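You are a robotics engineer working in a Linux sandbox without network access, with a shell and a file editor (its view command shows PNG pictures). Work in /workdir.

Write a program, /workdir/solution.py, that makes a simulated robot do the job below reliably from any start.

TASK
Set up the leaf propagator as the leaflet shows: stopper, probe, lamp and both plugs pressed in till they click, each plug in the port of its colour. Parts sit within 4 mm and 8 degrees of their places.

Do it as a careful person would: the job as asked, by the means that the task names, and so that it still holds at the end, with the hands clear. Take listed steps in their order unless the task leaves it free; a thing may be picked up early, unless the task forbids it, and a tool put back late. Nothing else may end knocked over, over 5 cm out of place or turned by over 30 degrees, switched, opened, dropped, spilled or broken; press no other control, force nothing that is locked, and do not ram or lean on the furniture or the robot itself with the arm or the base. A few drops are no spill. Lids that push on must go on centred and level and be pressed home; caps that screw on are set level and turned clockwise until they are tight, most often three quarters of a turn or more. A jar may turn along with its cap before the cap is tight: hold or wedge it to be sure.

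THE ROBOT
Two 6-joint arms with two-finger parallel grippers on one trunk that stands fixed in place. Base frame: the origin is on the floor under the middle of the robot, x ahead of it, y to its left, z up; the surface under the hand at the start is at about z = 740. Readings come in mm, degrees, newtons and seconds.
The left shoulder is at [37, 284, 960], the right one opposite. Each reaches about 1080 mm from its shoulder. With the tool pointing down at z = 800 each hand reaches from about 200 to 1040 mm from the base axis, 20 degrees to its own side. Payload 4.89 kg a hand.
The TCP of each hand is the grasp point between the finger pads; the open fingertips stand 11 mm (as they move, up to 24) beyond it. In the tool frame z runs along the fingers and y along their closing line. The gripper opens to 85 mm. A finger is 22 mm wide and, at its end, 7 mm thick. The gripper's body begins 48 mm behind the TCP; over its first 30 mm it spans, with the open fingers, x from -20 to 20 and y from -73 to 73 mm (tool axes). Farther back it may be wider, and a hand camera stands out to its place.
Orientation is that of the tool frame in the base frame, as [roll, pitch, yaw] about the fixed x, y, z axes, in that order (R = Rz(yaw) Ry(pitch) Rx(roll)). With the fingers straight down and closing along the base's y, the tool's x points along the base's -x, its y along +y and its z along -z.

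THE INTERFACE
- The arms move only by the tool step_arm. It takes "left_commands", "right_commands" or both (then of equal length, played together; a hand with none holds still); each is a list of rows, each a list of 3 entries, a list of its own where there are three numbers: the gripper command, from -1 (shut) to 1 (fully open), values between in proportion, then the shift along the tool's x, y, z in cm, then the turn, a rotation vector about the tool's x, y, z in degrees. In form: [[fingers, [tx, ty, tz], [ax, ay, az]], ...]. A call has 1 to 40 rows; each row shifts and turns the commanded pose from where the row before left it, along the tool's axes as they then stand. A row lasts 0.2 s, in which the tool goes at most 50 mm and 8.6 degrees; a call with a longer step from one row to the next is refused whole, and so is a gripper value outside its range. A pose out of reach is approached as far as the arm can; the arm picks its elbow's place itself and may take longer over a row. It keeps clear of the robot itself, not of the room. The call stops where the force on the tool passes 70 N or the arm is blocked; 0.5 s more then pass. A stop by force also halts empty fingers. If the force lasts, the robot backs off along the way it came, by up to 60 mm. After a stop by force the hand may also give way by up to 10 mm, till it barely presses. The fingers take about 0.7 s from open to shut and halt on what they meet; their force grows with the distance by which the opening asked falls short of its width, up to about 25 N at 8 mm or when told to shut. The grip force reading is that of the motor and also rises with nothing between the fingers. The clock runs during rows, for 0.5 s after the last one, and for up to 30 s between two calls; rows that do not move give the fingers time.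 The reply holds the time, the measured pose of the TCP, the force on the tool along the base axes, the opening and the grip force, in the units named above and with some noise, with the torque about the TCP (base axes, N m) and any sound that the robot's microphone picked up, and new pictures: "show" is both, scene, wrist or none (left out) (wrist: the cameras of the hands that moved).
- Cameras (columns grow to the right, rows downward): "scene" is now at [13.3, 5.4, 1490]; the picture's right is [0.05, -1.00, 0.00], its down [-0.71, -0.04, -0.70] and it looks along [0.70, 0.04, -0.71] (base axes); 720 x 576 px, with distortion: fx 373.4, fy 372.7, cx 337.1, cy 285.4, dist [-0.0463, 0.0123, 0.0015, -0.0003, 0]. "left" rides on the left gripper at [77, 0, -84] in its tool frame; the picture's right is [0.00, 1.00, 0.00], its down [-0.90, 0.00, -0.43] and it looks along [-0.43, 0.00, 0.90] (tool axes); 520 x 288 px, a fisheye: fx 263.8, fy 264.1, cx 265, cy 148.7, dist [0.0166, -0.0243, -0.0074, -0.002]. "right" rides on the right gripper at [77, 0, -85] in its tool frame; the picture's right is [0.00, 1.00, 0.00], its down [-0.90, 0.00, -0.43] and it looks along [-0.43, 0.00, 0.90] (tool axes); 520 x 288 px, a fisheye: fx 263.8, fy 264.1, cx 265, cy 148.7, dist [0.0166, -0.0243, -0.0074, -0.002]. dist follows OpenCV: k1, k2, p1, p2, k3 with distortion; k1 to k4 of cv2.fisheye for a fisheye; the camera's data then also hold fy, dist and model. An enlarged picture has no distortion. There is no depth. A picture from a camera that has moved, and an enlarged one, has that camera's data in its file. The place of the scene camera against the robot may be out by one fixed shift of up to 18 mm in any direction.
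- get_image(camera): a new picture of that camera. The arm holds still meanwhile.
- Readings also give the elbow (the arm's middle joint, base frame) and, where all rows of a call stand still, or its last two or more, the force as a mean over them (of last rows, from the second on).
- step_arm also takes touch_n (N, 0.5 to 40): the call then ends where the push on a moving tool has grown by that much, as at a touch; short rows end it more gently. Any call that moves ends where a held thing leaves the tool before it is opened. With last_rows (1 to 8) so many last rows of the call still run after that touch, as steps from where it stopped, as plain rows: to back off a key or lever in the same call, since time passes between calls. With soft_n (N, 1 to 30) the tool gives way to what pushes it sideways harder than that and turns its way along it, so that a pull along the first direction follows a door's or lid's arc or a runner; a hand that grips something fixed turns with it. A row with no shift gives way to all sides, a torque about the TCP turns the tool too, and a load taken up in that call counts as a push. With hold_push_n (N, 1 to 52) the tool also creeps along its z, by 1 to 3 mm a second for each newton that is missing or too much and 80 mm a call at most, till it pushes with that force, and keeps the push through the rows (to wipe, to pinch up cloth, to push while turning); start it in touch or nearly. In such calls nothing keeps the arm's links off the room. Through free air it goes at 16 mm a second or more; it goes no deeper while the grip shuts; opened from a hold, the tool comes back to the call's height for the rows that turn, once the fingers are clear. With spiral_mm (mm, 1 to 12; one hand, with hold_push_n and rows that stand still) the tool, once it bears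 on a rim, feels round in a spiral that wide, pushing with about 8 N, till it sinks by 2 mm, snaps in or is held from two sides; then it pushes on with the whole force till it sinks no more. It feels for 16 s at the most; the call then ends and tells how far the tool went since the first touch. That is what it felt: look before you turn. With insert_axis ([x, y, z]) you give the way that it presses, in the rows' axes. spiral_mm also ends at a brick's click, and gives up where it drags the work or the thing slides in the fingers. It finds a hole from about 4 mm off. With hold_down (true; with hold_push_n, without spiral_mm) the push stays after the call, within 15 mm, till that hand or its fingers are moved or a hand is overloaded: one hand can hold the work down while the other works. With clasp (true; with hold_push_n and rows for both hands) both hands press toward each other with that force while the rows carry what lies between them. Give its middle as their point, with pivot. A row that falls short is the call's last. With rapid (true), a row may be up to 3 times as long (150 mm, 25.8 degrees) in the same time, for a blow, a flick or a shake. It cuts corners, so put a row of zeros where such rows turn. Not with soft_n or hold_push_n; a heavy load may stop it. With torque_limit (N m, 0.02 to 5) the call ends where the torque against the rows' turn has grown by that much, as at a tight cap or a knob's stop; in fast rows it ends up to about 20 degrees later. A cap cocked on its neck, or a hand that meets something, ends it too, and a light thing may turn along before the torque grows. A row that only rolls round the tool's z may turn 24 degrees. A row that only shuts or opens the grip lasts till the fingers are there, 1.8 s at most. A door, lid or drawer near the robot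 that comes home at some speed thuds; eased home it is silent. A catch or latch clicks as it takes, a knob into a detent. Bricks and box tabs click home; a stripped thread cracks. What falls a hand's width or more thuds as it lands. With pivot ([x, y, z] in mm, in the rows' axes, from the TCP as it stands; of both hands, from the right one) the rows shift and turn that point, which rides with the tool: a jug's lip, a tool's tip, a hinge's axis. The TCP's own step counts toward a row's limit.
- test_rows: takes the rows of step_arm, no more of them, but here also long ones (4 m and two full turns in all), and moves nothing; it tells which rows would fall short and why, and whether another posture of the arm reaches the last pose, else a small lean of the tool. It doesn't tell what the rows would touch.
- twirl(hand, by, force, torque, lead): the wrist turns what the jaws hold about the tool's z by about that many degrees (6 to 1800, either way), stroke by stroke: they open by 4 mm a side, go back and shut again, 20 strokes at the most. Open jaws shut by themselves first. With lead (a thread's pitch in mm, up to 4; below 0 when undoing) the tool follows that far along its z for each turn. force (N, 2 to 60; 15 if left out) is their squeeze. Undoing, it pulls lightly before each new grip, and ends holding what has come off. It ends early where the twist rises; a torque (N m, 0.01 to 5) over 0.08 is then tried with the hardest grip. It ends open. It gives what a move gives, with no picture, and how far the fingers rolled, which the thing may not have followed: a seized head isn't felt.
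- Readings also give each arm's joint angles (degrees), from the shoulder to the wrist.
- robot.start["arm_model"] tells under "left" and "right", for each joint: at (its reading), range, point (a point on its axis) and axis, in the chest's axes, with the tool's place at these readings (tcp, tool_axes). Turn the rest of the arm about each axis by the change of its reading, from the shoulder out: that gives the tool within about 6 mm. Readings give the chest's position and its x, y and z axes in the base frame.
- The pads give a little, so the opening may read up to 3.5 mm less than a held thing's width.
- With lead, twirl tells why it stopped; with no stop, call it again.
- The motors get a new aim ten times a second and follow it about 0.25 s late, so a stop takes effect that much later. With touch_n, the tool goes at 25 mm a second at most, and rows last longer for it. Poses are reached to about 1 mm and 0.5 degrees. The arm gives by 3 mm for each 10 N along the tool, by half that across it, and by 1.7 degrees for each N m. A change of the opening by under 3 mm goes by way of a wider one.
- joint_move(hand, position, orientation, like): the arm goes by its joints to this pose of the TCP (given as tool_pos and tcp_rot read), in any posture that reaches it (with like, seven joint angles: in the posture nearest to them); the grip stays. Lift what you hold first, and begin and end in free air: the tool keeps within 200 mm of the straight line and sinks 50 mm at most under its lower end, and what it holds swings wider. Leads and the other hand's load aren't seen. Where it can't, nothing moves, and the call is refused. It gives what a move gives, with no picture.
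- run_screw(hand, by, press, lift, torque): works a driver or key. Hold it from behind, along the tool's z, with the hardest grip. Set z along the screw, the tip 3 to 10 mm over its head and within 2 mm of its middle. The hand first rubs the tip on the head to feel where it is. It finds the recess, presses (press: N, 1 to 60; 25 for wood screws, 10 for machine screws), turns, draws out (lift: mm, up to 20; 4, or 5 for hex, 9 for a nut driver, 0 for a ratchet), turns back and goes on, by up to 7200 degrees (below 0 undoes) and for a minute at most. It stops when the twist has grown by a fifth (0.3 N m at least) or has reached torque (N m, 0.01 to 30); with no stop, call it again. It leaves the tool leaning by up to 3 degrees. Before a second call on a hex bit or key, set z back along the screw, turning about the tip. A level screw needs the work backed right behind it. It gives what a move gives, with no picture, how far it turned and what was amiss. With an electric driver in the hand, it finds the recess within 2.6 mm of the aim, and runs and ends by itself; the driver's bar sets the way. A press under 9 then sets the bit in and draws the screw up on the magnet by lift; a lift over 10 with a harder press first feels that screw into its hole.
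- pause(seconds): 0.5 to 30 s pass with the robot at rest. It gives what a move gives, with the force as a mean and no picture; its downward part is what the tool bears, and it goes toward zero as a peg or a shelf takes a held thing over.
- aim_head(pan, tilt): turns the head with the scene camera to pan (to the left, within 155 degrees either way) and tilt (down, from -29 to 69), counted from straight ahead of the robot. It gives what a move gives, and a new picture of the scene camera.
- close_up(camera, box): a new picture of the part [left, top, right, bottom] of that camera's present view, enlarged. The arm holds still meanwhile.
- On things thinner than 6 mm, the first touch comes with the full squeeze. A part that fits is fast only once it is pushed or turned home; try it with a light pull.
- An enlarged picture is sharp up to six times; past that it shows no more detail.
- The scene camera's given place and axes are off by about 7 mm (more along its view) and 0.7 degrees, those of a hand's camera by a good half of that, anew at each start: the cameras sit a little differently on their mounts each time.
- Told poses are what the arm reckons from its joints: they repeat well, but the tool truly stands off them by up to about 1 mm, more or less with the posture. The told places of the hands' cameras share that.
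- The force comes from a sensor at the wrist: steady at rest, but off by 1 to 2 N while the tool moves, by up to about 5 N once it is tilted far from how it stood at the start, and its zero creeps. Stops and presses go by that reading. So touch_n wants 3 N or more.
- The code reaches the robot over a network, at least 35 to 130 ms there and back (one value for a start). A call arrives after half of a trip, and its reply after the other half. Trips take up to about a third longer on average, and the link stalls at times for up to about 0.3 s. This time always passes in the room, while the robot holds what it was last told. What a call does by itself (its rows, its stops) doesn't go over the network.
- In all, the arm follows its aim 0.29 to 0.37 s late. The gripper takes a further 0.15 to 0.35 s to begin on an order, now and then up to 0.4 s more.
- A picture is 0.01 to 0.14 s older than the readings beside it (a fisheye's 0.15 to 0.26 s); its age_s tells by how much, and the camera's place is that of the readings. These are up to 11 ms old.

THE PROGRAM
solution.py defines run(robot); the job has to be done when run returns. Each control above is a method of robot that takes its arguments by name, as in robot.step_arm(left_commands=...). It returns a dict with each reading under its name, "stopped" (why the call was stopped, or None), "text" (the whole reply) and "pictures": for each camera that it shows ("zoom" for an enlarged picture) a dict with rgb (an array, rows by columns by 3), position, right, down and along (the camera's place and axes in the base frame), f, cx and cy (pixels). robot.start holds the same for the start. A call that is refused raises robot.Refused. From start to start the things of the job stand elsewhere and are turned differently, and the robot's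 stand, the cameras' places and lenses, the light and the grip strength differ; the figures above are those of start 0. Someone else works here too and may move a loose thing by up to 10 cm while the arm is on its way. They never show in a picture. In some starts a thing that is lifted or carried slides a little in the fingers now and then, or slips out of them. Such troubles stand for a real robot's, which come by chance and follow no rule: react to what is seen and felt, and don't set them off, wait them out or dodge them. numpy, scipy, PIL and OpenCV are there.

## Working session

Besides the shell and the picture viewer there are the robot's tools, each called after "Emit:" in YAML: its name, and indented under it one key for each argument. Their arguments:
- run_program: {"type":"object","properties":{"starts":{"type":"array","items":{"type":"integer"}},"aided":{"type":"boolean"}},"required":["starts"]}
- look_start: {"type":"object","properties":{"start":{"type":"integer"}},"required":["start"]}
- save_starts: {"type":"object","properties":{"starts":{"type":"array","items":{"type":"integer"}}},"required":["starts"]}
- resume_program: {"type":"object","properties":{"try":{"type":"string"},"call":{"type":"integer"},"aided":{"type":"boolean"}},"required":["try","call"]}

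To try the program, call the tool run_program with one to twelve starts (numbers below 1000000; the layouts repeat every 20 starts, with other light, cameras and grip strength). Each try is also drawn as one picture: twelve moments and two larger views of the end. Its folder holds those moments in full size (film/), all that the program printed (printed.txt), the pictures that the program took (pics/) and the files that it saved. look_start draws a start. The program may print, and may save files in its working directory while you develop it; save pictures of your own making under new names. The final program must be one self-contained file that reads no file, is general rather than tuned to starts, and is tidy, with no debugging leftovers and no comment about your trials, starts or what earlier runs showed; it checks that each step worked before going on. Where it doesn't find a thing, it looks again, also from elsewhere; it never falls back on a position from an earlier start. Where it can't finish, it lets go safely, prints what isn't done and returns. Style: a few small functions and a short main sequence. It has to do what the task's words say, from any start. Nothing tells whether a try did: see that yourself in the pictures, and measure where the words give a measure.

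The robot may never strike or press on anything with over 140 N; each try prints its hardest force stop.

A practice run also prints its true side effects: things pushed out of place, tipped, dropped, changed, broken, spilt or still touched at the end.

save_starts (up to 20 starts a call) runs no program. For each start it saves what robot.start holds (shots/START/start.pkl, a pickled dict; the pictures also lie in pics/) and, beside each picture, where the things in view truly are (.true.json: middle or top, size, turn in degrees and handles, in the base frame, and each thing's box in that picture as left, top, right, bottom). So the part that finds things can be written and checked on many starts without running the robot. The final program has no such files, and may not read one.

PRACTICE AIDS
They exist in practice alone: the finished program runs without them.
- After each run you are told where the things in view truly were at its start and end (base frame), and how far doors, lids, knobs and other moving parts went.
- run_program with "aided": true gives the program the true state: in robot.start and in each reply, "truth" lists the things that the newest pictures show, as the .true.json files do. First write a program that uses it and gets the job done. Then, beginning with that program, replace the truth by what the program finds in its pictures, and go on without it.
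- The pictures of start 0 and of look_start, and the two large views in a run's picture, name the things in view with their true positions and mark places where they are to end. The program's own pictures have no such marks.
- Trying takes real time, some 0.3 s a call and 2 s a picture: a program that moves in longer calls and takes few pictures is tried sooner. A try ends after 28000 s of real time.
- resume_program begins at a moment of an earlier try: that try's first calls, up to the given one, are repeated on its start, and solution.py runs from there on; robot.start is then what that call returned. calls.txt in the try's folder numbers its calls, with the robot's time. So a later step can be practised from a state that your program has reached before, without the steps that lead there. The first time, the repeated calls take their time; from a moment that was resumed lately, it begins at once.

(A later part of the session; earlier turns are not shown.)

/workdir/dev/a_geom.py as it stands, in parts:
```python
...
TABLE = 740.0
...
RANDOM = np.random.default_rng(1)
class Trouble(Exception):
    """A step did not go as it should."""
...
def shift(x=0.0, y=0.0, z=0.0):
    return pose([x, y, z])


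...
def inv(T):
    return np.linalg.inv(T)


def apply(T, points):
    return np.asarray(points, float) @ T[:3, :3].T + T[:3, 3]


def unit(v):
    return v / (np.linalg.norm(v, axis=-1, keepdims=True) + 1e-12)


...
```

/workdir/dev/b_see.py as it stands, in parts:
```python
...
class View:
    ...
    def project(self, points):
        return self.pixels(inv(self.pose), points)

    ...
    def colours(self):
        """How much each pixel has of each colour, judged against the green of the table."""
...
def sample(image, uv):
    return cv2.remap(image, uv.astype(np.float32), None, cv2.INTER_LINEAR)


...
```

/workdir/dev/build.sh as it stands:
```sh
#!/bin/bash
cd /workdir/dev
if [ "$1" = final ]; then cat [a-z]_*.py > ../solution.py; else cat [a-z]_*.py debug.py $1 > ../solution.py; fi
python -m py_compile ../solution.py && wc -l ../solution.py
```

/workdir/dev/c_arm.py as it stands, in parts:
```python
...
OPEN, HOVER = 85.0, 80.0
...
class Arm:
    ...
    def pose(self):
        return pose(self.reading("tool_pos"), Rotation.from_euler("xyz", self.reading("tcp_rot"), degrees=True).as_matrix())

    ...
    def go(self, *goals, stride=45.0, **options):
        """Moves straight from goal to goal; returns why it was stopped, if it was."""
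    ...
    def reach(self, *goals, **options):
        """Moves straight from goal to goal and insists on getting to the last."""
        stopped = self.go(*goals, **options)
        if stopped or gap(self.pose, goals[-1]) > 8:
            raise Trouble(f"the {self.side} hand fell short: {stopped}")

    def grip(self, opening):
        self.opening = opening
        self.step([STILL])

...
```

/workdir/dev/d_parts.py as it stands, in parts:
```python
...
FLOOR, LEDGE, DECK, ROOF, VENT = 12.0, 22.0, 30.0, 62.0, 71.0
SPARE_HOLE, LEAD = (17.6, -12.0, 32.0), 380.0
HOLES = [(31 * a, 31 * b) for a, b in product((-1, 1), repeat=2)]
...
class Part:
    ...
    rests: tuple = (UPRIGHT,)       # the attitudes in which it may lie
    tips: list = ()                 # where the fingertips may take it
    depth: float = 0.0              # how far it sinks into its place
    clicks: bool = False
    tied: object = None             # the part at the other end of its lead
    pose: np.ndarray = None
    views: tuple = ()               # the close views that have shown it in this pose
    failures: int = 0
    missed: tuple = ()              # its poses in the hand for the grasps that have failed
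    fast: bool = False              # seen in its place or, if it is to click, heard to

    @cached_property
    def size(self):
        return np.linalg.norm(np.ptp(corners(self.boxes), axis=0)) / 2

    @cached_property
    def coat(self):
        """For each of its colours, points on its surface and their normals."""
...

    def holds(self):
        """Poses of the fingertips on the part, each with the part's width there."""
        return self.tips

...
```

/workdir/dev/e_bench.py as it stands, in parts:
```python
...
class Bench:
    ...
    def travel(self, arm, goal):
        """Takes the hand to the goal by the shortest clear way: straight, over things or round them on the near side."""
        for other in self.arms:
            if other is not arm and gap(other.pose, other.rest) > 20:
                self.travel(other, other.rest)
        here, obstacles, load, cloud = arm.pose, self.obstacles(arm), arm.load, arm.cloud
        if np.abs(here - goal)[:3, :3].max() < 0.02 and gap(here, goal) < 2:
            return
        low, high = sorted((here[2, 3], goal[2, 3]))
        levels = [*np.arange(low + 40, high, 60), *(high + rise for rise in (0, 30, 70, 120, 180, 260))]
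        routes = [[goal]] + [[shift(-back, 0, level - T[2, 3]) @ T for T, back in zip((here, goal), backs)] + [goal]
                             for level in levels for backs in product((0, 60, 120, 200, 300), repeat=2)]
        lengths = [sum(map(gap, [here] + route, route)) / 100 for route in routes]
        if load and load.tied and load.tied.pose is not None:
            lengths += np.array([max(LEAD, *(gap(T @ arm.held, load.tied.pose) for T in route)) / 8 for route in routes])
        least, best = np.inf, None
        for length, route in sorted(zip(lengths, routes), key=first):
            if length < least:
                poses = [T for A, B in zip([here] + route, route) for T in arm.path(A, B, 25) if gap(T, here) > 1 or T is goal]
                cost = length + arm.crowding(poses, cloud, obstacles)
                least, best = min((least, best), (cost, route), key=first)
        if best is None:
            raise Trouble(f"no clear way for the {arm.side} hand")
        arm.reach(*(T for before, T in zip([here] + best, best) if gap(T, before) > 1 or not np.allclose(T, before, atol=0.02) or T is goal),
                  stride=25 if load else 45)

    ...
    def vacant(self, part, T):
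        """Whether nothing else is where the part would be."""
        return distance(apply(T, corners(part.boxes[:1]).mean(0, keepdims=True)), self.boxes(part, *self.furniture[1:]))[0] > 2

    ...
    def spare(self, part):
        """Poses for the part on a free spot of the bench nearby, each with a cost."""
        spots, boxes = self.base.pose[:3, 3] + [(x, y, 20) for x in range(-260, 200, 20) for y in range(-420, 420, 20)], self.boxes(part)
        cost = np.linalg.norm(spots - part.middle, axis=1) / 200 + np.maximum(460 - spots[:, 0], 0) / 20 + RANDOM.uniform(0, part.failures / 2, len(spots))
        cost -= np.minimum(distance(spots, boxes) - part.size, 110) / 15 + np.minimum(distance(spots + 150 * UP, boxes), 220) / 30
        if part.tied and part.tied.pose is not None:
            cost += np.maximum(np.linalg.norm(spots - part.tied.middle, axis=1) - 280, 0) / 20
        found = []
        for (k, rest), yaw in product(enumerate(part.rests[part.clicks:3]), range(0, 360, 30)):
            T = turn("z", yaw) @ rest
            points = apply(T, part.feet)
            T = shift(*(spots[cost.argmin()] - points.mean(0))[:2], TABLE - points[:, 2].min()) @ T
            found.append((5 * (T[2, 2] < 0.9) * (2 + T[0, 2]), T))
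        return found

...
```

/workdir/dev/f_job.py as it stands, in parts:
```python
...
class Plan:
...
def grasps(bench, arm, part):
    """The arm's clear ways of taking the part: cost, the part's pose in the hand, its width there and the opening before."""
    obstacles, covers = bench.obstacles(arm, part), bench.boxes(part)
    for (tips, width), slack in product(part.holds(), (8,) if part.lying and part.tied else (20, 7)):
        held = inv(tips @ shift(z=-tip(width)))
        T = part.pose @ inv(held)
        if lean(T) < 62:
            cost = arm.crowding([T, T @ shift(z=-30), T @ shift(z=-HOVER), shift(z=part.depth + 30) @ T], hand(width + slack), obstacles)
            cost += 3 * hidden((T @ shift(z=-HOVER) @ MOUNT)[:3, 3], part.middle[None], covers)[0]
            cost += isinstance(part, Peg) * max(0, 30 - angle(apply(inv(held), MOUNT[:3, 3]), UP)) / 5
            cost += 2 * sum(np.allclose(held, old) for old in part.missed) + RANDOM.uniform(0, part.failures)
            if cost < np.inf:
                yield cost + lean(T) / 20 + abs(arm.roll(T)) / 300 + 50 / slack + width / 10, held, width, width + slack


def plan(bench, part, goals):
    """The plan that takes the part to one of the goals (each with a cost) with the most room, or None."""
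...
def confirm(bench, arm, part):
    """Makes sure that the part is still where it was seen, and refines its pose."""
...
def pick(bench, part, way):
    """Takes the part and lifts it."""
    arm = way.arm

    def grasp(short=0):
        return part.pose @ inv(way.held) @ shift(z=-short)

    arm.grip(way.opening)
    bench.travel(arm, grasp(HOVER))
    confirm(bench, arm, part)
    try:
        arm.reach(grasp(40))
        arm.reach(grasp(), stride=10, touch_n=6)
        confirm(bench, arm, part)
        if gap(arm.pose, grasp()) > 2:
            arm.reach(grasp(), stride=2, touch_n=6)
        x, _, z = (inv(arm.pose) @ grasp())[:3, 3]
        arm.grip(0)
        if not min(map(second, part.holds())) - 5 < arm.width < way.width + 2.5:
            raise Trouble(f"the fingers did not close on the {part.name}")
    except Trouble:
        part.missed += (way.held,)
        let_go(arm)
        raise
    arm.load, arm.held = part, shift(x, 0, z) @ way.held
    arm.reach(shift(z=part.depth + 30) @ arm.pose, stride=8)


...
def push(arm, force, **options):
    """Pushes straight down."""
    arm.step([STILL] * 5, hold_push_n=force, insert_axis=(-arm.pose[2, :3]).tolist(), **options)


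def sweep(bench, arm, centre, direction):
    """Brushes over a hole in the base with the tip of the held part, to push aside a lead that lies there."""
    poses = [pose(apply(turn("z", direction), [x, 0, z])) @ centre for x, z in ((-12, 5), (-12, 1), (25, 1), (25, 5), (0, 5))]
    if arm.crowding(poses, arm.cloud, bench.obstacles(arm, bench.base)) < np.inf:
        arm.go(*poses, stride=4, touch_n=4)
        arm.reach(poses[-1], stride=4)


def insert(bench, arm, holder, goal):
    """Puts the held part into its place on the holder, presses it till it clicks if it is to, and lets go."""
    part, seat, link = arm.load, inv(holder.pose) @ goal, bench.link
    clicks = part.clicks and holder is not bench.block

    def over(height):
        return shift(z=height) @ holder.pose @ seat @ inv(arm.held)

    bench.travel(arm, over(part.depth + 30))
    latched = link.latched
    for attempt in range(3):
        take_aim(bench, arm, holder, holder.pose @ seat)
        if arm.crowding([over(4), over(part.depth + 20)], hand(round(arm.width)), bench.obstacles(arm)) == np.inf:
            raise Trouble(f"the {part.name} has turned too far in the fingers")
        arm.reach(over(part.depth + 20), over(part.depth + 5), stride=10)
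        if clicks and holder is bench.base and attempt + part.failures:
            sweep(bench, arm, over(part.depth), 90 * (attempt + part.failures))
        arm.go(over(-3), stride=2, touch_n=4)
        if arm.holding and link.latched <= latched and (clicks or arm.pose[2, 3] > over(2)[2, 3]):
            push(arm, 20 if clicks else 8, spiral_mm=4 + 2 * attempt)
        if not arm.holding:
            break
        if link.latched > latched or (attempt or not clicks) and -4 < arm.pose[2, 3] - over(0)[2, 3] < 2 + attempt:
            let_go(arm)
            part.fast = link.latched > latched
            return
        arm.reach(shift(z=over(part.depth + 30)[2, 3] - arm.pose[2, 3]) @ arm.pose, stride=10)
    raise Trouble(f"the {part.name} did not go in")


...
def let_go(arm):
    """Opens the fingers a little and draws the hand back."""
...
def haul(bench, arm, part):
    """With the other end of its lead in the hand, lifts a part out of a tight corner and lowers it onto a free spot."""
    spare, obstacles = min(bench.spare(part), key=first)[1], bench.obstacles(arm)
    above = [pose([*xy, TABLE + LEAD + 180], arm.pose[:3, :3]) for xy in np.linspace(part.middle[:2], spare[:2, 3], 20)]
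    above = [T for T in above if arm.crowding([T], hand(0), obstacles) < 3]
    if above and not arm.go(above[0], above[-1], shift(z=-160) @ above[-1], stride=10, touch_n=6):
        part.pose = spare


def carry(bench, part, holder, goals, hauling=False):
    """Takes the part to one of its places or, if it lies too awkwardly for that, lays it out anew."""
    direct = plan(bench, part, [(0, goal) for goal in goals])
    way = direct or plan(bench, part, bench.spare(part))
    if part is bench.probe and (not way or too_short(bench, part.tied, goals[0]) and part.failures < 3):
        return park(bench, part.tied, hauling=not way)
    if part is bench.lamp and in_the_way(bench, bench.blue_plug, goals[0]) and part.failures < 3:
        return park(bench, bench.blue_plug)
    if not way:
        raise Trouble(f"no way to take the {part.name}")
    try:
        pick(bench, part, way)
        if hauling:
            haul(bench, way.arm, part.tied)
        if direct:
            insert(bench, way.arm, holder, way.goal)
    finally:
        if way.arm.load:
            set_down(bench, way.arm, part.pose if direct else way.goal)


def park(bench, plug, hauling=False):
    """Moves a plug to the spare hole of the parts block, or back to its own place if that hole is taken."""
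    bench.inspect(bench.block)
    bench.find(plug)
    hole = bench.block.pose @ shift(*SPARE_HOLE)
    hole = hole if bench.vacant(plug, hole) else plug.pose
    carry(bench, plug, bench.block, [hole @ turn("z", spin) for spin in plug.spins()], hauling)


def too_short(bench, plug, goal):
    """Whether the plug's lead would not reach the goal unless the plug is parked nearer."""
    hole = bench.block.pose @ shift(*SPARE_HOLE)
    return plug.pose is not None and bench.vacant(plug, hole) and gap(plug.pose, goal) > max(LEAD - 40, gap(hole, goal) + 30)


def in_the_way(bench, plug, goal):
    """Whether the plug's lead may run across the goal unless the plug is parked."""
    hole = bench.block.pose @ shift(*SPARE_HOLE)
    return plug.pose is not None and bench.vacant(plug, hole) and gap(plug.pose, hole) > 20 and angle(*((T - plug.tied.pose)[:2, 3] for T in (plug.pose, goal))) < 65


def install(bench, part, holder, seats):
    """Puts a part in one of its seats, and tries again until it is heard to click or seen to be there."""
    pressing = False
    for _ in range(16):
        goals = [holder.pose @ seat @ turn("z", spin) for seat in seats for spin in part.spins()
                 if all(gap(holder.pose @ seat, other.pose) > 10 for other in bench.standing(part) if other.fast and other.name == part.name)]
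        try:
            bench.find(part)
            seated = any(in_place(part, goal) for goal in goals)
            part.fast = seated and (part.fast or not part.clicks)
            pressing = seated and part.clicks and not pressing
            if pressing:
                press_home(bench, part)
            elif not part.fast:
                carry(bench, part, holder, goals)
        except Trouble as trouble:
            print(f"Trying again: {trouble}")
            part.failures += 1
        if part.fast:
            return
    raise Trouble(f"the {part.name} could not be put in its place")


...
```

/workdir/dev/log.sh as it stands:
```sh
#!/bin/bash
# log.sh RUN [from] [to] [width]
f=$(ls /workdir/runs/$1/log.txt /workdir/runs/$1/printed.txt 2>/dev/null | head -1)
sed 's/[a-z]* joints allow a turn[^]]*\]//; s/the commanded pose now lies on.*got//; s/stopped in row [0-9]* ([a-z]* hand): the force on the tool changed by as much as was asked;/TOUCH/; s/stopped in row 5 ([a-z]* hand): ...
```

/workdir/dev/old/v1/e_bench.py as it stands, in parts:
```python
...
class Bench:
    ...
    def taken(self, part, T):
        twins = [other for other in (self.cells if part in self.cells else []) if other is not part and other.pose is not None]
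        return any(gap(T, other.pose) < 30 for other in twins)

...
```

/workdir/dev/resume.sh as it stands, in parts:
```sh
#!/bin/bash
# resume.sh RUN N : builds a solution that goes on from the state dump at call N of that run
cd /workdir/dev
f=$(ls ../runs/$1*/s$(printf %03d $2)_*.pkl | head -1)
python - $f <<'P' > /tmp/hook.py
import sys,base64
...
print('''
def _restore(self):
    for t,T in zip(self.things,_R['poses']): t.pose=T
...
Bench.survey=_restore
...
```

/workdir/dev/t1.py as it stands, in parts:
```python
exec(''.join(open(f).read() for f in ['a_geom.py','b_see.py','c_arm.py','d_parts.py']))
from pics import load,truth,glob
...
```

View /tmp/s.png

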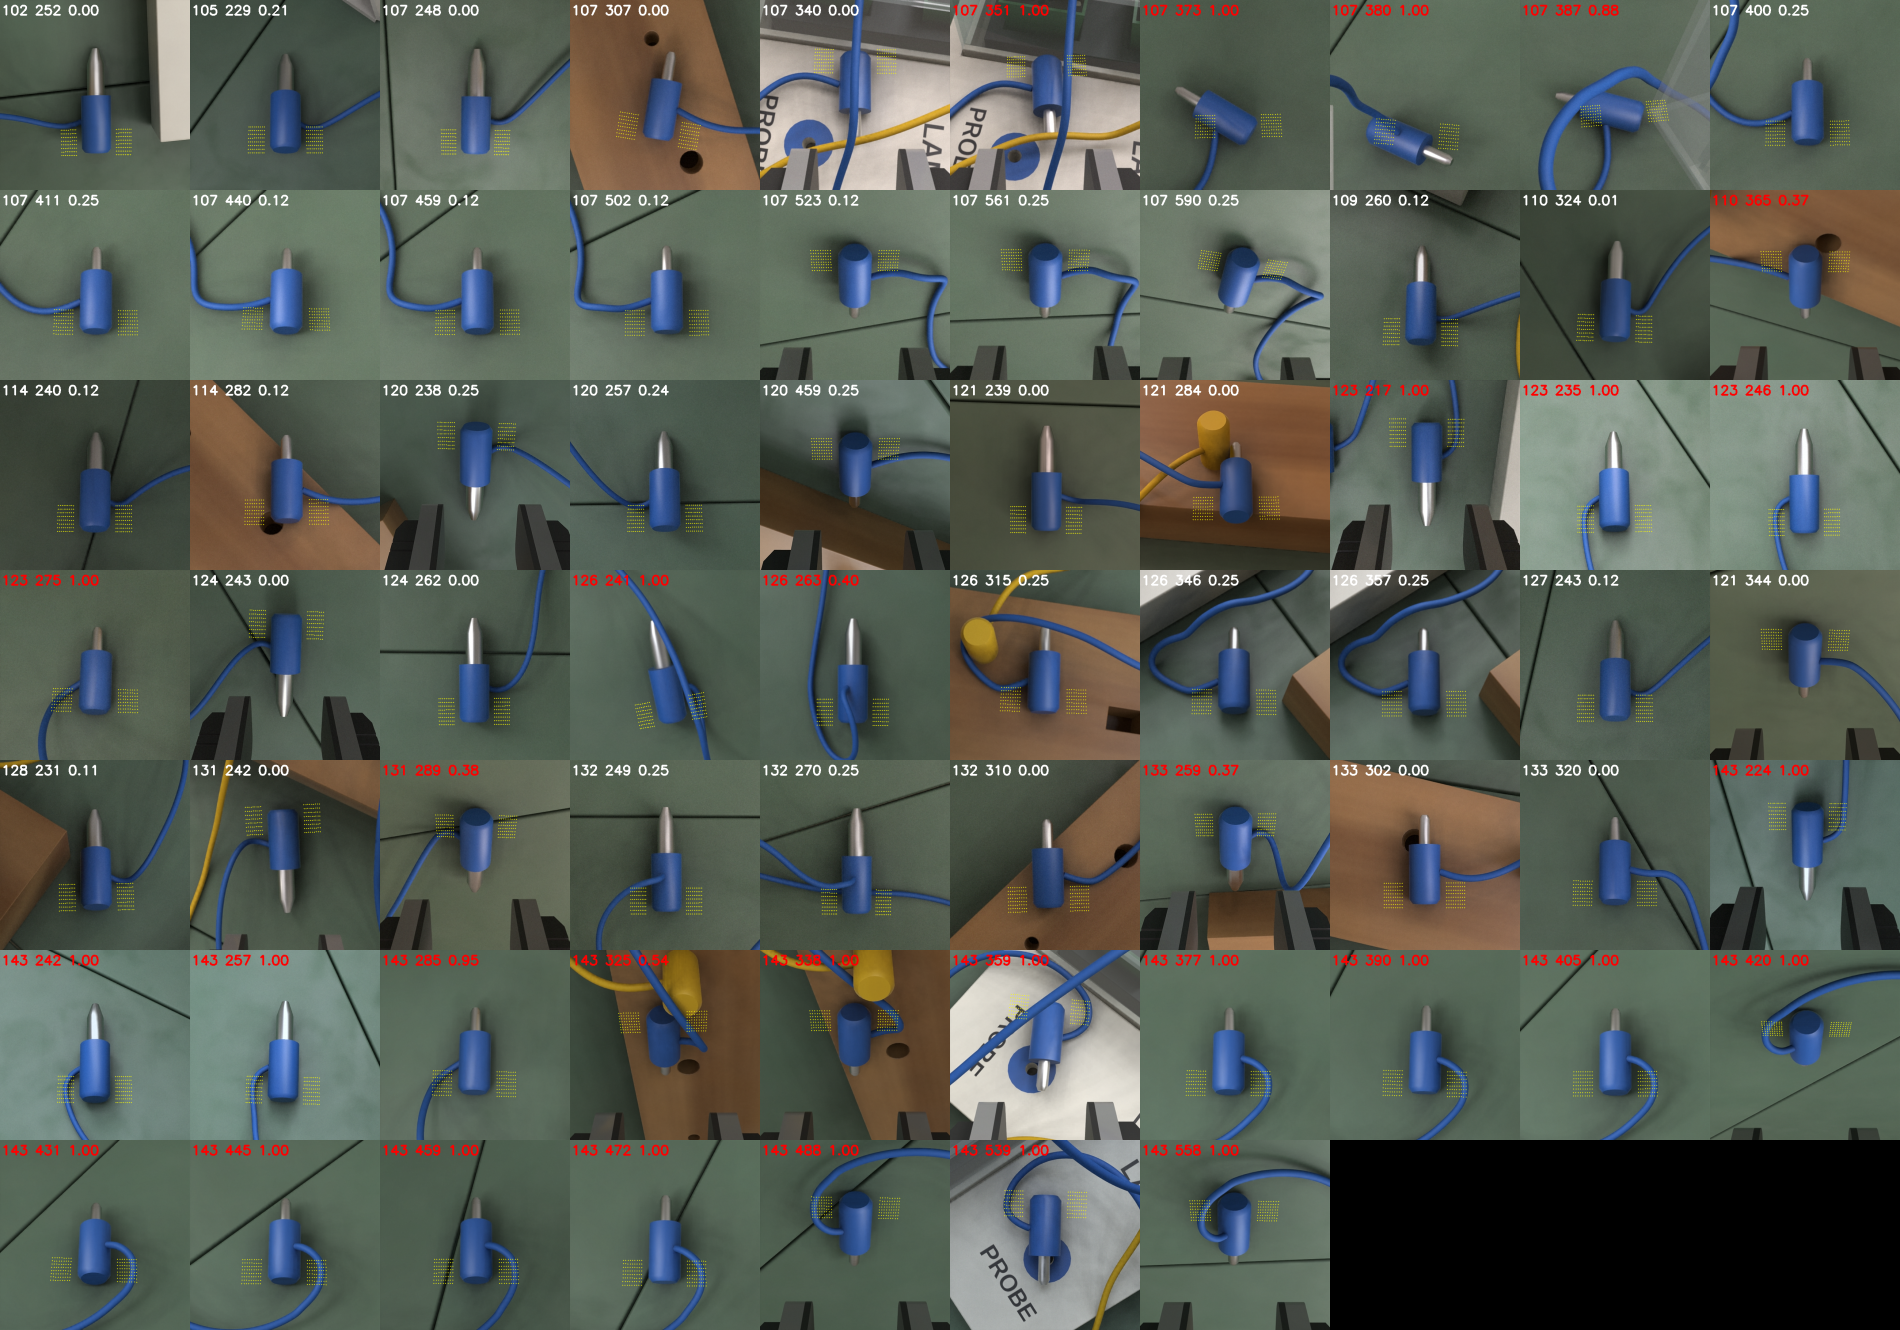

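```bash
cd /workdir/dev; for r in 025_start126 025_start120 026_start121 027_start132 027_start133 023_start110 023_start114; do echo $r; ./log.sh $r 0 9999 190 | awk '/=== install blue plug/{f=1} /=== install yellow/{f=0} f' | grep -E "plan|aim|TOUCH|spiral|Trying|heard|left the" ; done
```

```text
025_start126
[311 1642s] plan blue plug right roll -10>-15 lean 33>55 open 22 [ 605. -142.8 770. ] yaw -150.0 tilt 0.0
[324 1707s] aim blue plug 0.72 held moved [ 0.1 -0. 0. ] [ 0. 0. -0.] holder 0.93 moved [0.5 0.2 0. ] 
[326 1726s] right 12 {'touch_n': 4} [ 588.3 -151.9 807.8] F [-3.4 1.3 -3.2] w 13.5 | TOUCH 
[327 1815s] right 5 {'hold_push_n': 20, , 'spiral_mm': 4} [ 590.6 -150.6 797. ] F [-13.8 2.7 6.2] w 14.0 | went: [1.9, 1.3, -8.5]
[330 1839s] aim blue plug 0.69 held moved [-4.1 -0.1 -2.6] [ 0. 9.8 -0. ] holder 0.94 moved [ 2.4 -1.7 0. ] 
[333 1899s] right 30 {'touch_n': 4} [ 742.5 -296.4 801.5] F [ 1. 0.9 -0.8] w 14.0 | TOUCH 
[335 1915s] Trying again: the blue plug has turned too far in the fingers
[342 1935s] plan blue plug right roll 119>-17 lean 41>50 open 22 [ 609.6 -145.2 770.1] yaw -148.8 tilt 0.0
[348 1952s] right 6 {'touch_n': 6} [ 661.8 -239.7 766. ] F [-2.8 2.2 -2.3] w 22.9 | TOUCH 
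[350 1958s] Trying again: the right hand fell short: TOUCH 
[353 1970s] plan blue plug right roll 120>-17 lean 40>50 open 22 [ 609.6 -145.2 770.1] yaw -148.8 tilt 0.0
[366 2039s] aim blue plug 0.76 held moved [ 0.1 0. -0.1] [-0. 0. 0.] holder 0.94 moved [ 0.3 -0. -0.2] 
[370 2105s] right 12 {'touch_n': 4} [ 594.3 -154.8 811.8] F [-3.8 1.4 -3.2] w 13.5 | TOUCH 
[371 2189s] right 5 {'hold_push_n': 20, , 'spiral_mm': 4} [ 594. -152. 801.] F [-1.3 -2.1 8.3] w 14.0 | went: [0.2, 2.8, -8.4]
[374 2203s] aim blue plug 0.52 held moved [-1.7 -0.8 -5.7] [ 0.2 -0.2 -0.1] holder 0.96 moved [-0.3 0.4 -0.1] 
[378 2264s] right 12 {'touch_n': 4} [ 595.8 -151.4 812.3] F [-3.1 1.2 0.6] w 14.0 | TOUCH 
[379 2302s] right 5 {'hold_push_n': 20, , 'spiral_mm': 6} [ 593.7 -152.3 797.5] F [-3. 1.3 1. ] w 14.0 | went: [-1.8, -0.6, -14.5] heard: snap it sank and bears again, or is held from two si
025_start120
[455 1650s] plan blue plug right roll -64>22 lean 19>70 open 22 [704.7 -93.4 769.8] yaw -50.1 tilt 0.0
[468 1719s] aim blue plug 0.51 held moved [0.2 0.1 0. ] [-0. -0. -0.] holder 0.76 moved [0.7 0.1 0. ] 
[470 1735s] right 12 {'touch_n': 4} [ 718.6 -109.5 804.9] F [-1.7 -3.4 -4.4] w 13.7 | TOUCH 
[471 1770s] right 5 {'hold_push_n': 20, , 'spiral_mm': 4} [ 719.2 -109.6 796.4] F [-3.9 -3.8 2.5] w 13.7 | went: [0.4, 0.2, -6.2] heard: snap it sank and bears again, or is held from two sid
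026_start121
[280 16s] plan blue plug None
[280 19s] plan blue plug right roll 89>-70 lean 20>20 open 47 [ 470.9 -234.5 747. ] yaw 0.0 tilt 90.0
[289 115s] right 40 {'touch_n': 6} [633.1 -88.3 799.4] F [-0.8 0.8 3.6] w 47.3 | TOUCH 
[291 128s] Trying again: the right hand fell short: TOUCH 
[294 142s] plan blue plug None
[294 144s] plan blue plug right roll -96>110 lean 20>20 open 47 [ 470.9 -234.5 747. ] yaw 0.0 tilt 90.0
[305 219s] Trying again: the fingers did not close on the blue plug
[308 227s] plan blue plug None
[308 230s] plan blue plug right roll 80>-70 lean 20>20 open 47 [ 470.9 -234.5 747. ] yaw 0.0 tilt 90.0
[319 308s] Trying again: the fingers did not close on the blue plug
[322 323s] plan blue plug None
[322 326s] plan blue plug right roll 81>-67 lean 20>20 open 47 [ 450.9 -214.5 747. ] yaw 0.0 tilt 90.0
[335 425s] right 18 {'touch_n': 4} [ 444.5 -206.4 766.9] F [0.9 1.1 1.4] w 39.2 | TOUCH 
[340 443s] plan blue plug right roll 38>22 lean 19>70 open 22 [604.8 -92.7 770.1] yaw -49.8 tilt 0.0
[354 543s] aim blue plug 0.60 held moved [-0.1 -0.1 -1.9] [0.3 4.5 0.3] holder 0.62 moved [ 0.9 -0.2 -0. ] 
[356 579s] right 29 {'touch_n': 4} [616.4 -94.1 813.1] F [ 0.2 -0.7 3.4] w 13.7 | TOUCH 
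[358 600s] right 11 {'touch_n': 4} [ 616.7 -106.4 808.6] F [ 0.3 -0.2 -2.7] w 13.7 | TOUCH 
[359 633s] right 5 {'hold_push_n': 20, , 'spiral_mm': 4} [ 618. -108. 797.7] F [ 0.8 -0.6 0.8] w 13.7 | went: [1.2, -1.5, -8.8] heard: snap it sank and bears again, or is held from two sides
027_start132
[306 1467s] plan blue plug right roll 28>-21 lean 22>50 open 22 [ 703.9 -192.8 770. ] yaw -149.9 tilt 0.0
[320 1548s] aim blue plug 0.68 held moved [-0.1 0.6 -0. ] [-1. -0. 0.6] holder 0.94 moved [ 1.3 0.7 -0.1] 
[322 1571s] right 12 {'touch_n': 4} [ 690.2 -200.4 811.9] F [ 0.5 -0.9 -1.6] w 13.6 | TOUCH 
[323 1653s] right 5 {'hold_push_n': 20, , 'spiral_mm': 4} [ 687.5 -202.7 802.5] F [1.8 0.1 1.7] w 13.6 | went: [-2.5, -2.2, -7.8] heard: snap it sank and bears again, or is held from two sid
027_start133
[298 1392s] plan blue plug None
[298 1394s] plan blue plug right roll -6>-141 lean 20>2 open 22 [ 520.3 -226.3 746.3] yaw -30.0 tilt 72.1
[311 1494s] right 21 {'touch_n': 4} [ 502.8 -216.4 775.7] F [ 0.2 0.2 -0.2] w 13.9 | TOUCH 
[316 1519s] plan blue plug right roll -34>-26 lean 39>50 open 22 [554.6 -43.2 769.9] yaw -129.9 tilt 0.0
[329 1596s] aim blue plug 0.71 held moved [ 0.8 -1. 0.4] [ 1.3 0.3 -2.7] holder 0.90 moved [ 0.9 0.5 -0.1] 
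[331 1613s] right 12 {'touch_n': 4} [543.9 -57.1 813.4] F [-0.8 2.8 -3.3] w 13.5 | TOUCH 
[332 1632s] right 5 {'hold_push_n': 20, , 'spiral_mm': 4} [543.2 -58.1 804.9] F [-0.8 2.7 0.3] w 13.5 | went: [-0.6, -0.7, -6.6] heard: snap it sank and bears again, or is held from two side
023_start110
[361 1172s] plan blue plug right roll 161>25 lean 20>70 open 22 [605.2 -42.9 770.2] yaw -50.1 tilt 0.0
[374 1239s] aim blue plug 0.51 held moved [-1.1 0.2 -1. ] [-0. -0.6 -0. ] holder 0.76 moved [ 0.6 -0.7 -0. ] 
[376 1252s] right 12 {'touch_n': 4} [618.1 -58.7 807.3] F [-3.4 7.1 -3.9] w 13.4 | TOUCH 
[377 1273s] right 5 {'hold_push_n': 20, , 'spiral_mm': 4} [619. -58.5 795.8] F [-1.8 6.6 -1. ] w 13.4 | went: [0.5, 0.1, -9.1] heard: snap it sank and bears again, or is held from two sides
023_start114
[278 875s] plan blue plug right roll -25>-26 lean 36>55 open 22 [654.6 -42.8 769.8] yaw -129.9 tilt 0.0
[291 928s] aim blue plug 0.64 held moved [0.2 0.1 0. ] [-0. 0.1 0. ] holder 0.91 moved [0.3 0.6 0. ] 
[293 944s] right 12 {'touch_n': 4} [642.6 -57.5 807.5] F [-1.7 0.6 -2.8] w 13.5 | TOUCH 
[294 970s] right 5 {'hold_push_n': 20, , 'spiral_mm': 4} [641.7 -56.2 799.3] F [-1.8 0.3 -2.3] w 13.5 | went: [-0.7, 1.4, -6.1] heard: snap it sank and bears again, or is held from two sides
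```

```bash
cd /workdir/dev; grep -E "^\[(257|258|259|265|266|286|287) " ../runs/027_start131/log.txt | cut -c1-420; grep -h "fell short: None" ../runs/02[3-7]*/printed.txt | wc -l;  grep -l "fell short: None" ../runs/02[3-7]*/printed.txt
```

```text
[257 1024s] left 1  [ 560.4  359.4 1190.1] F [0.  0.3 0.1] w 24.5 | 
[258 1032s] right 18  [ 559.5 -360.  1190.1] F [-0.3  0.5 -0.9] w 24.8 | 
[259 1043s] left 35  [ 394.9 -352.   843.6] F [-0.3  0.5  0.4] w 24.5 | 
[259 1043s] Trying again: the left hand fell short: None
[265 1079s] right 21  [ 561.2 -359.  1190.1] F [-0.3  0.9 -0.4] w 24.8 | 
[266 1090s] left 36  [ 382.4 -349.6  837.3] F [-0.8  0.7  0.3] w 24.5 | 
[266 1090s] Trying again: the left hand fell short: None
[286 1209s] right 21  [ 559.7 -360.6 1189.6] F [-0.5  0.2 -0.6] w 24.8 | 
[287 1215s] left 20  [ 404.7 -357.4  845.2] F [-1.   1.   0.4] w 24.5 | 
6
../runs/023_start107/printed.txt
../runs/027_start131/printed.txt
```

```bash
cd /workdir/dev; grep -E "^ *(259|266|287)\b" ../runs/027_start131/calls.txt | cut -c1-400; grep -n "fell short: None" -B3 ../runs/023_start107/log.txt | cut -c1-200
```

```text
259 489.2 s step_arm
266 519.0 s step_arm
287 602.9 s step_arm
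329-[390 1559s] plan blue plug right roll -40>-27 lean 43>45 open 22 [555.2 -42.8 770.3] yaw -130.0 tilt 0.0
330-[391 1569s] right 1  [ 436.5 -263.1  842.3] F [ 0.5  0.9 -0.5] w 21.6 | hardest press of base, trunk or arm so far: 83 N stops so far: 1, the hardest at 95 N
331-[392 1590s] right 18  [ 463.3 -148.8  834.4] F [ -4.3 -23.3  38. ] w 23.2 | hardest press of base, trunk or arm so far: 83 N stops so far: 1, the hardest at 95 N
332:[392 1590s] Trying again: the right hand fell short: None
--
385-[450 1917s] right 18 {'touch_n': 4} [ 442.1 -201.7  766. ] F [-1.3 -0.3  1.4] w 14.1 | hardest press of base, trunk or arm so far: 83 N stops so far: 1, the hardest at 95 N stopped in row 10 (righ
386-[451 1920s] right 1  [ 442.1 -201.7  766. ] F [-1.1 -0.3  1.3] w 23.7 | hardest press of base, trunk or arm so far: 83 N stops so far: 1, the hardest at 95 N
387-[452 1924s] right 7  [ 414.8 -171.3  810.7] F [-0.9 -0.2  1. ] w 23.7 | hardest press of base, trunk or arm so far: 83 N stops so far: 1, the hardest at 95 N
388:[452 1924s] Trying again: the right hand fell short: None
```

```bash
cd /workdir/dev; cp -r . /tmp/dev_027; python - <<'P'
import re
def sub(f,a,b):
    s=open(f).read(); assert s.count(a)==1,(f,a,s.count(a)); open(f,'w').write(s.replace(a,b))
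sub('d_parts.py','SPARE_HOLE, LEAD = (17.6, -12.0, 32.0), 380.0','SPARE_HOLE = (17.6, -12.0, 32.0)\nSPAN = 395.0  # how far apart the ends of a lead can be without one pulling at the other')
sub('d_parts.py','''    missed: tuple = ()              # its poses in the hand for the grasps that have failed
''','''    missed: tuple = ()              # the plans by which it could not be taken
    tangled: bool = False           # its lead lies where the fingers would take it
    tries: int = 0                  # how often it has been offered to its catch
''')
sub('d_parts.py','''    def holds(self):
        """Poses of the fingertips on the part''','''    def snagged(self, view):
        return False

    def holds(self):
        """Poses of the fingertips on the part''')
sub('d_parts.py','''    def holds(self):
        spins = (-30''','''    def snagged(self, view):
        """Whether the peg lies with its lead along the back of its handle."""
        if not (self.lying and self.lead):
            return False
        beside = [[(1, side * (self.width / 2 + y), z) for side in (-1, 1) for y in range(3, 12)] for z in np.linspace(self.lead + 5, self.length + 2, 8)]
        return sample(view.colours[self.colour], view.project(apply(self.pose, beside))).max(1).mean() > 0.52

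    def holds(self):
        spins = (-30''')
sub('e_bench.py','max(LEAD, *(gap','max(SPAN, *(gap')
sub('e_bench.py','''        """Poses for the part on a free spot of the bench nearby, each with a cost."""''','''        """Poses for the part on a free spot of the bench nearby, each with a cost. A peg should point along its lead, drawn straight."""''')
sub('e_bench.py','''        if part.tied and part.tied.pose is not None:
            cost += np.maximum(np.linalg.norm(spots - part.tied.middle, axis=1) - 280, 0) / 20
        found = []
''','''        ahead, found = np.array([1.0, 0, 0]), []
        if part.tied and part.tied.pose is not None:
            slack = SPAN - 55 - np.linalg.norm((spots - part.tied.middle)[:, :2], axis=1)
            cost += np.maximum(slack / 50, -slack / 10)
            ahead = unit(ahead / 2 + unit(part.tied.middle - spots[cost.argmin()]))
''')
sub('e_bench.py','found.append((5 * (T[2, 2] < 0.9) * (2 + T[0, 2]), T))','found.append((8 * (T[2, 2] < 0.9) * (1.6 + T[:3, 2] @ ahead), T))')
sub('f_job.py','''            cost += 2 * sum(np.allclose(held, old) for old in part.missed) + RANDOM.uniform(0, part.failures)
''','''            cost += 10 * (part.tangled and tips[2, 3] > part.lead) + RANDOM.uniform(0, part.failures)
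            cost += sum(0.5 + 2 * np.allclose(held, old.held) for old in part.missed if old.arm is arm)
''')
sub('f_job.py','''    arm.grip(way.opening)
    bench.travel(arm, grasp(HOVER))
    confirm(bench, arm, part)
    try:
''','''    part.missed += (way,)
    arm.grip(way.opening)
    bench.travel(arm, grasp(HOVER))
    confirm(bench, arm, part)
    if not part.tangled and part.failures % 3 < 2 and part.snagged(part.views[-1]):
        part.tangled = True
        raise Trouble(f"the {part.name} has its lead in the fingers' way")
    try:
''')
sub('f_job.py','''        part.missed += (way.held,)
        let_go(arm)
        raise
    arm.load, arm.held = part, shift(x, 0, z) @ way.held
''','''        let_go(arm)
        raise
    arm.load, arm.held, part.missed, part.tangled = part, shift(x, 0, z) @ way.held, (), False
''')
sub('f_job.py','''        if clicks and holder is bench.base and attempt + part.failures:
            sweep(bench, arm, over(part.depth), 90 * (attempt + part.failures))
        arm.go(over(-3), stride=2, touch_n=4)
        if arm.holding and link.latched <= latched and (clicks or arm.pose[2, 3] > over(2)[2, 3]):
            push(arm, 20 if clicks else 8, spiral_mm=4 + 2 * attempt)
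        if not arm.holding:
            break
        if link.latched > latched or (attempt or not clicks) and -4 < arm.pose[2, 3] - over(0)[2, 3] < 2 + attempt:
''','''        if part.tries and clicks and holder is bench.base:
            sweep(bench, arm, over(part.depth), 90 * part.tries)
        part.tries += clicks
        arm.go(over(-3), stride=2, touch_n=4)
        entered = height() < (part.depth / 2 if clicks else 2)
        if arm.holding and link.latched <= latched and not entered:
            push(arm, 20 if clicks else 8, spiral_mm=4 + 2 * attempt)
        elif arm.holding and link.latched <= latched and clicks:
            arm.go(over(-6), stride=1, touch_n=15)
        if not arm.holding:
            break
        if link.latched > latched or entered or (attempt or not clicks) and -4 < height() < 2 + attempt:
''')
sub('f_job.py','''    bench.travel(arm, over(part.depth + 30))
    latched''','''    def height():
        return arm.pose[2, 3] - over(0)[2, 3]

    bench.travel(arm, over(part.depth + 30))
    latched''')
sub('f_job.py','arm.reach(shift(z=over(part.depth + 30)[2, 3] - arm.pose[2, 3]) @ arm.pose, stride=10)','arm.reach(shift(z=part.depth + 30 - height()) @ arm.pose, stride=10)')
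sub('f_job.py','TABLE + LEAD + 180','TABLE + SPAN + 165')
sub('f_job.py','''    direct = plan(bench, part, [(0, goal) for goal in goals])
    way = direct or plan(bench, part, bench.spare(part))
    if part is bench.probe and (not way or too_short(bench, part.tied, goals[0]) and part.failures < 3):
        return park(bench, part.tied, hauling=not way)
    if part is bench.lamp and in_the_way(bench, bench.blue_plug, goals[0]) and part.failures < 3:
        return park(bench, bench.blue_plug)
''','''    direct = not part.tangled and plan(bench, part, [(0, goal) for goal in goals])
    way = direct or plan(bench, part, bench.spare(part))
    nearer = part is bench.probe and too_short(bench, part.tied, goals[0]) and part.failures < 3
    if nearer or part is bench.probe and not way:
        return park(bench, part.tied, nearer, hauling=not way)
    if part is bench.lamp and in_the_way(bench, bench.blue_plug, goals[0]) and part.failures < 3:
        return park(bench, bench.blue_plug, True)
''')
sub('f_job.py','''            insert(bench, way.arm, holder, way.goal)
''','''            insert(bench, way.arm, holder, way.goal)
        elif part.tied:  # high up, the lead hangs free and can't wind round the fingers
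            for T in (way.arm.pose, way.goal @ inv(way.held)):
                bench.travel(way.arm, shift(z=max(TABLE + 140 - T[2, 3], 0)) @ T)
''')
sub('f_job.py','''def park(bench, plug, hauling=False):
    """Moves a plug to the spare hole of the parts block, or back to its own place if that hole is taken."""''','''def park(bench, plug, nearer, hauling=False):
    """Takes a plug and puts it in the parts block's spare hole, which is nearer to the base, or back where it stood."""''')
sub('f_job.py','hole = hole if bench.vacant(plug, hole) else plug.pose','hole = hole if (nearer or plug.lying) and bench.vacant(plug, hole) else plug.pose')
sub('f_job.py','max(LEAD - 40, gap','max(SPAN, gap')
sub('f_job.py','for _ in range(16):','for _ in range(30):')
P
grep -n "LEAD" [a-z]_*.py; grep -n "def set_down" -A14 f_job.py
```

```text
182:def set_down(bench, arm, goal):
183-    """Lowers the held part till it touches, at the goal if there is a way there, and lets go."""
184-    part, target = arm.load, goal @ inv(arm.held)
185-    with suppress(Trouble):
186-        if arm.holding:
187-            bench.travel(arm, shift(z=part.depth + 30) @ target)
188-            arm.reach(shift(z=part.depth + 10) @ target, stride=10)
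189-    if arm.holding:
190-        arm.go(shift(z=TABLE - arm.pose[2, 3]) @ arm.pose, stride=3, touch_n=4)
191-    if arm.holding and part.clicks and goal[2, 2] > 0.9 and 5 < gap(arm.pose, target) < part.depth + 5:
192-        push(arm, 8, spiral_mm=8)
193-    let_go(arm)
194-
195-
196-def let_go(arm):
```

```bash
cd /workdir/dev; diff <(cat /tmp/dev_027/[a-z]_*.py) <(cat [a-z]_*.py) | grep -c '^[<>]'; sed -n '/^def pick/,/^def in_hand/p;/^def insert/,/^def set_down/p;/^def carry/,/^def too_short/p' f_job.py; ls ../runs/027_start143/s*.pkl; ./resume.sh 027_start143 318
```

```text
80
def pick(bench, part, way):
    """Takes the part and lifts it."""
    arm = way.arm

    def grasp(short=0):
        return part.pose @ inv(way.held) @ shift(z=-short)

    part.missed += (way,)
    arm.grip(way.opening)
    bench.travel(arm, grasp(HOVER))
    confirm(bench, arm, part)
    if not part.tangled and part.failures % 3 < 2 and part.snagged(part.views[-1]):
        part.tangled = True
        raise Trouble(f"the {part.name} has its lead in the fingers' way")
    try:
        arm.reach(grasp(40))
        arm.reach(grasp(), stride=10, touch_n=6)
        confirm(bench, arm, part)
        if gap(arm.pose, grasp()) > 2:
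            arm.reach(grasp(), stride=2, touch_n=6)
        x, _, z = (inv(arm.pose) @ grasp())[:3, 3]
        arm.grip(0)
        if not min(map(second, part.holds())) - 5 < arm.width < way.width + 2.5:
            raise Trouble(f"the fingers did not close on the {part.name}")
    except Trouble:
        let_go(arm)
        raise
    arm.load, arm.held, part.missed, part.tangled = part, shift(x, 0, z) @ way.held, (), False
    arm.reach(shift(z=part.depth + 30) @ arm.pose, stride=8)


def in_hand(arm, view):
def insert(bench, arm, holder, goal):
    """Puts the held part into its place on the holder, presses it till it clicks if it is to, and lets go."""
    part, seat, link = arm.load, inv(holder.pose) @ goal, bench.link
    clicks = part.clicks and holder is not bench.block

    def over(height):
        return shift(z=height) @ holder.pose @ seat @ inv(arm.held)

    def height():
        return arm.pose[2, 3] - over(0)[2, 3]

    bench.travel(arm, over(part.depth + 30))
    latched = link.latched
    for attempt in range(3):
        take_aim(bench, arm, holder, holder.pose @ seat)
        if arm.crowding([over(4), over(part.depth + 20)], hand(round(arm.width)), bench.obstacles(arm)) == np.inf:
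            raise Trouble(f"the {part.name} has turned too far in the fingers")
        arm.reach(over(part.depth + 20), over(part.depth + 5), stride=10)
        if part.tries and clicks and holder is bench.base:
            sweep(bench, arm, over(part.depth), 90 * part.tries)
        part.tries += clicks
        arm.go(over(-3), stride=2, touch_n=4)
        entered = height() < (part.depth / 2 if clicks else 2)
        if arm.holding and link.latched <= latched and not entered:
            push(arm, 20 if clicks else 8, spiral_mm=4 + 2 * attempt)
        elif arm.holding and link.latched <= latched and clicks:
            arm.go(over(-6), stride=1, touch_n=15)
        if not arm.holding:
            break
        if link.latched > latched or entered or (attempt or not clicks) and -4 < height() < 2 + attempt:
            let_go(arm)
            part.fast = link.latched > latched
            return
        arm.reach(shift(z=part.depth + 30 - height()) @ arm.pose, stride=10)
    raise Trouble(f"the {part.name} did not go in")


def set_down(bench, arm, goal):
def carry(bench, part, holder, goals, hauling=False):
    """Takes the part to one of its places or, if it lies too awkwardly for that, lays it out anew."""
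    direct = not part.tangled and plan(bench, part, [(0, goal) for goal in goals])
    way = direct or plan(bench, part, bench.spare(part))
    nearer = part is bench.probe and too_short(bench, part.tied, goals[0]) and part.failures < 3
    if nearer or part is bench.probe and not way:
        return park(bench, part.tied, nearer, hauling=not way)
    if part is bench.lamp and in_the_way(bench, bench.blue_plug, goals[0]) and part.failures < 3:
        return park(bench, bench.blue_plug, True)
    if not way:
        raise Trouble(f"no way to take the {part.name}")
    try:
        pick(bench, part, way)
        if hauling:
            haul(bench, way.arm, part.tied)
        if direct:
            insert(bench, way.arm, holder, way.goal)
        elif part.tied:  # high up, the lead hangs free and can't wind round the fingers
            for T in (way.arm.pose, way.goal @ inv(way.held)):
                bench.travel(way.arm, shift(z=max(TABLE + 140 - T[2, 3], 0)) @ T)
    finally:
        if way.arm.load:
            set_down(bench, way.arm, part.pose if direct else way.goal)


def park(bench, plug, nearer, hauling=False):
    """Takes a plug and puts it in the parts block's spare hole, which is nearer to the base, or back where it stood."""
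    bench.inspect(bench.block)
    bench.find(plug)
    hole = bench.block.pose @ shift(*SPARE_HOLE)
    hole = hole if (nearer or plug.lying) and bench.vacant(plug, hole) else plug.pose
    carry(bench, plug, bench.block, [hole @ turn("z", spin) for spin in plug.spins()], hauling)


def too_short(bench, plug, goal):
../runs/027_start143/s046_grid.pkl
../runs/027_start143/s067_cell.pkl
../runs/027_start143/s090_cell.pkl
../runs/027_start143/s112_cell.pkl
../runs/027_start143/s134_cell.pkl
../runs/027_start143/s156_dome.pkl
../runs/027_start143/s178_stopper.pkl
../runs/027_start143/s199_probe.pkl
../runs/027_start143/s271_lamp.pkl
../runs/027_start143/s318_blueplug.pkl
1516 ../solution.py
../runs/027_start143/s318_blueplug.pkl
```

Emit:
resume_program:
  try: "027_start143"
  call: 318

```text
start 143: the program ran to its end; ended at 910 s after 136 calls; force stops 0; side effects: none; picture: runs/029_start143/film.png
truly, at the start (base frame, mm): cell grid middle [866.0, -31.0, 750.0], turned 122.0 degrees; leaf cutting cell middle [614.0, 107.0, 765.0], turned 103.0 degrees; leaf cutting cell middle [734.0, 113.0, 765.0], turned 43.0 degrees; leaf cutting cell middle [768.0, 227.0, 765.0], turned 20.0 degrees; leaf cutting cell middle [902.0, 151.0, 765.0], turned -99.0 degrees; clear dome middle [420.0, 373.0, 780.0], turned -96.0 degrees; vent stopper middle [782.0, -490.0, 774.0], turned -90.0 degrees; blue probe middle [776.0, -122.0, 748.0], turned 7.0 degrees; grow lamp middle [709.0, -260.0, 835.0], turned -90.0 degrees; yellow plug middle [748.0, -330.0, 779.0], turned -90.0 degrees; blue plug middle [832.0, -123.0, 747.0], turned 7.0 degrees; lamp lead middle [658.0, -303.0, 755.0]; parts block middle [760.0, -373.0, 756.0], turned -90.0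 degrees; propagator base middle [649.0, -65.0, 755.0], turned -90.0 degrees; probe lead middle [810.0, -220.0, 758.0]
truly, at the end (base frame, mm): cell grid middle [635.0, -30.0, 762.0], turned 90.0 degrees; leaf cutting cell middle [666.0, -61.0, 777.0], turned 90.0 degrees; leaf cutting cell middle [603.0, -60.0, 777.0], turned 0.0 degrees; leaf cutting cell middle [604.0, 2.0, 777.0], turned -1.0 degrees; leaf cutting cell middle [665.0, 2.0, 777.0], turned -90.0 degrees; clear dome middle [635.0, -30.0, 802.0], turned -89.0 degrees; vent stopper middle [634.0, 10.0, 835.0], turned -90.0 degrees; blue probe middle [635.0, -70.0, 835.0], turned -66.0 degrees; grow lamp middle [667.0, -30.0, 835.0], turned -90.0 degrees; yellow plug middle [680.0, -143.0, 776.0], turned -70.0 degrees; blue plug middle [605.0, -143.0, 776.0], turned 125.0 degrees; probe lead middle [577.0, -143.0, 806.0]
329 Trying again: the right hand fell short: stopped in row 5 (right hand)
336 Trying again: the blue plug has its lead in the fingers' way
370 Trying again: the fingers did not close on the blue plug
377 Trying again: the blue plug has its lead in the fingers' way
410 Trying again: the blue plug is not where it was
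454 Not done: nothing
```

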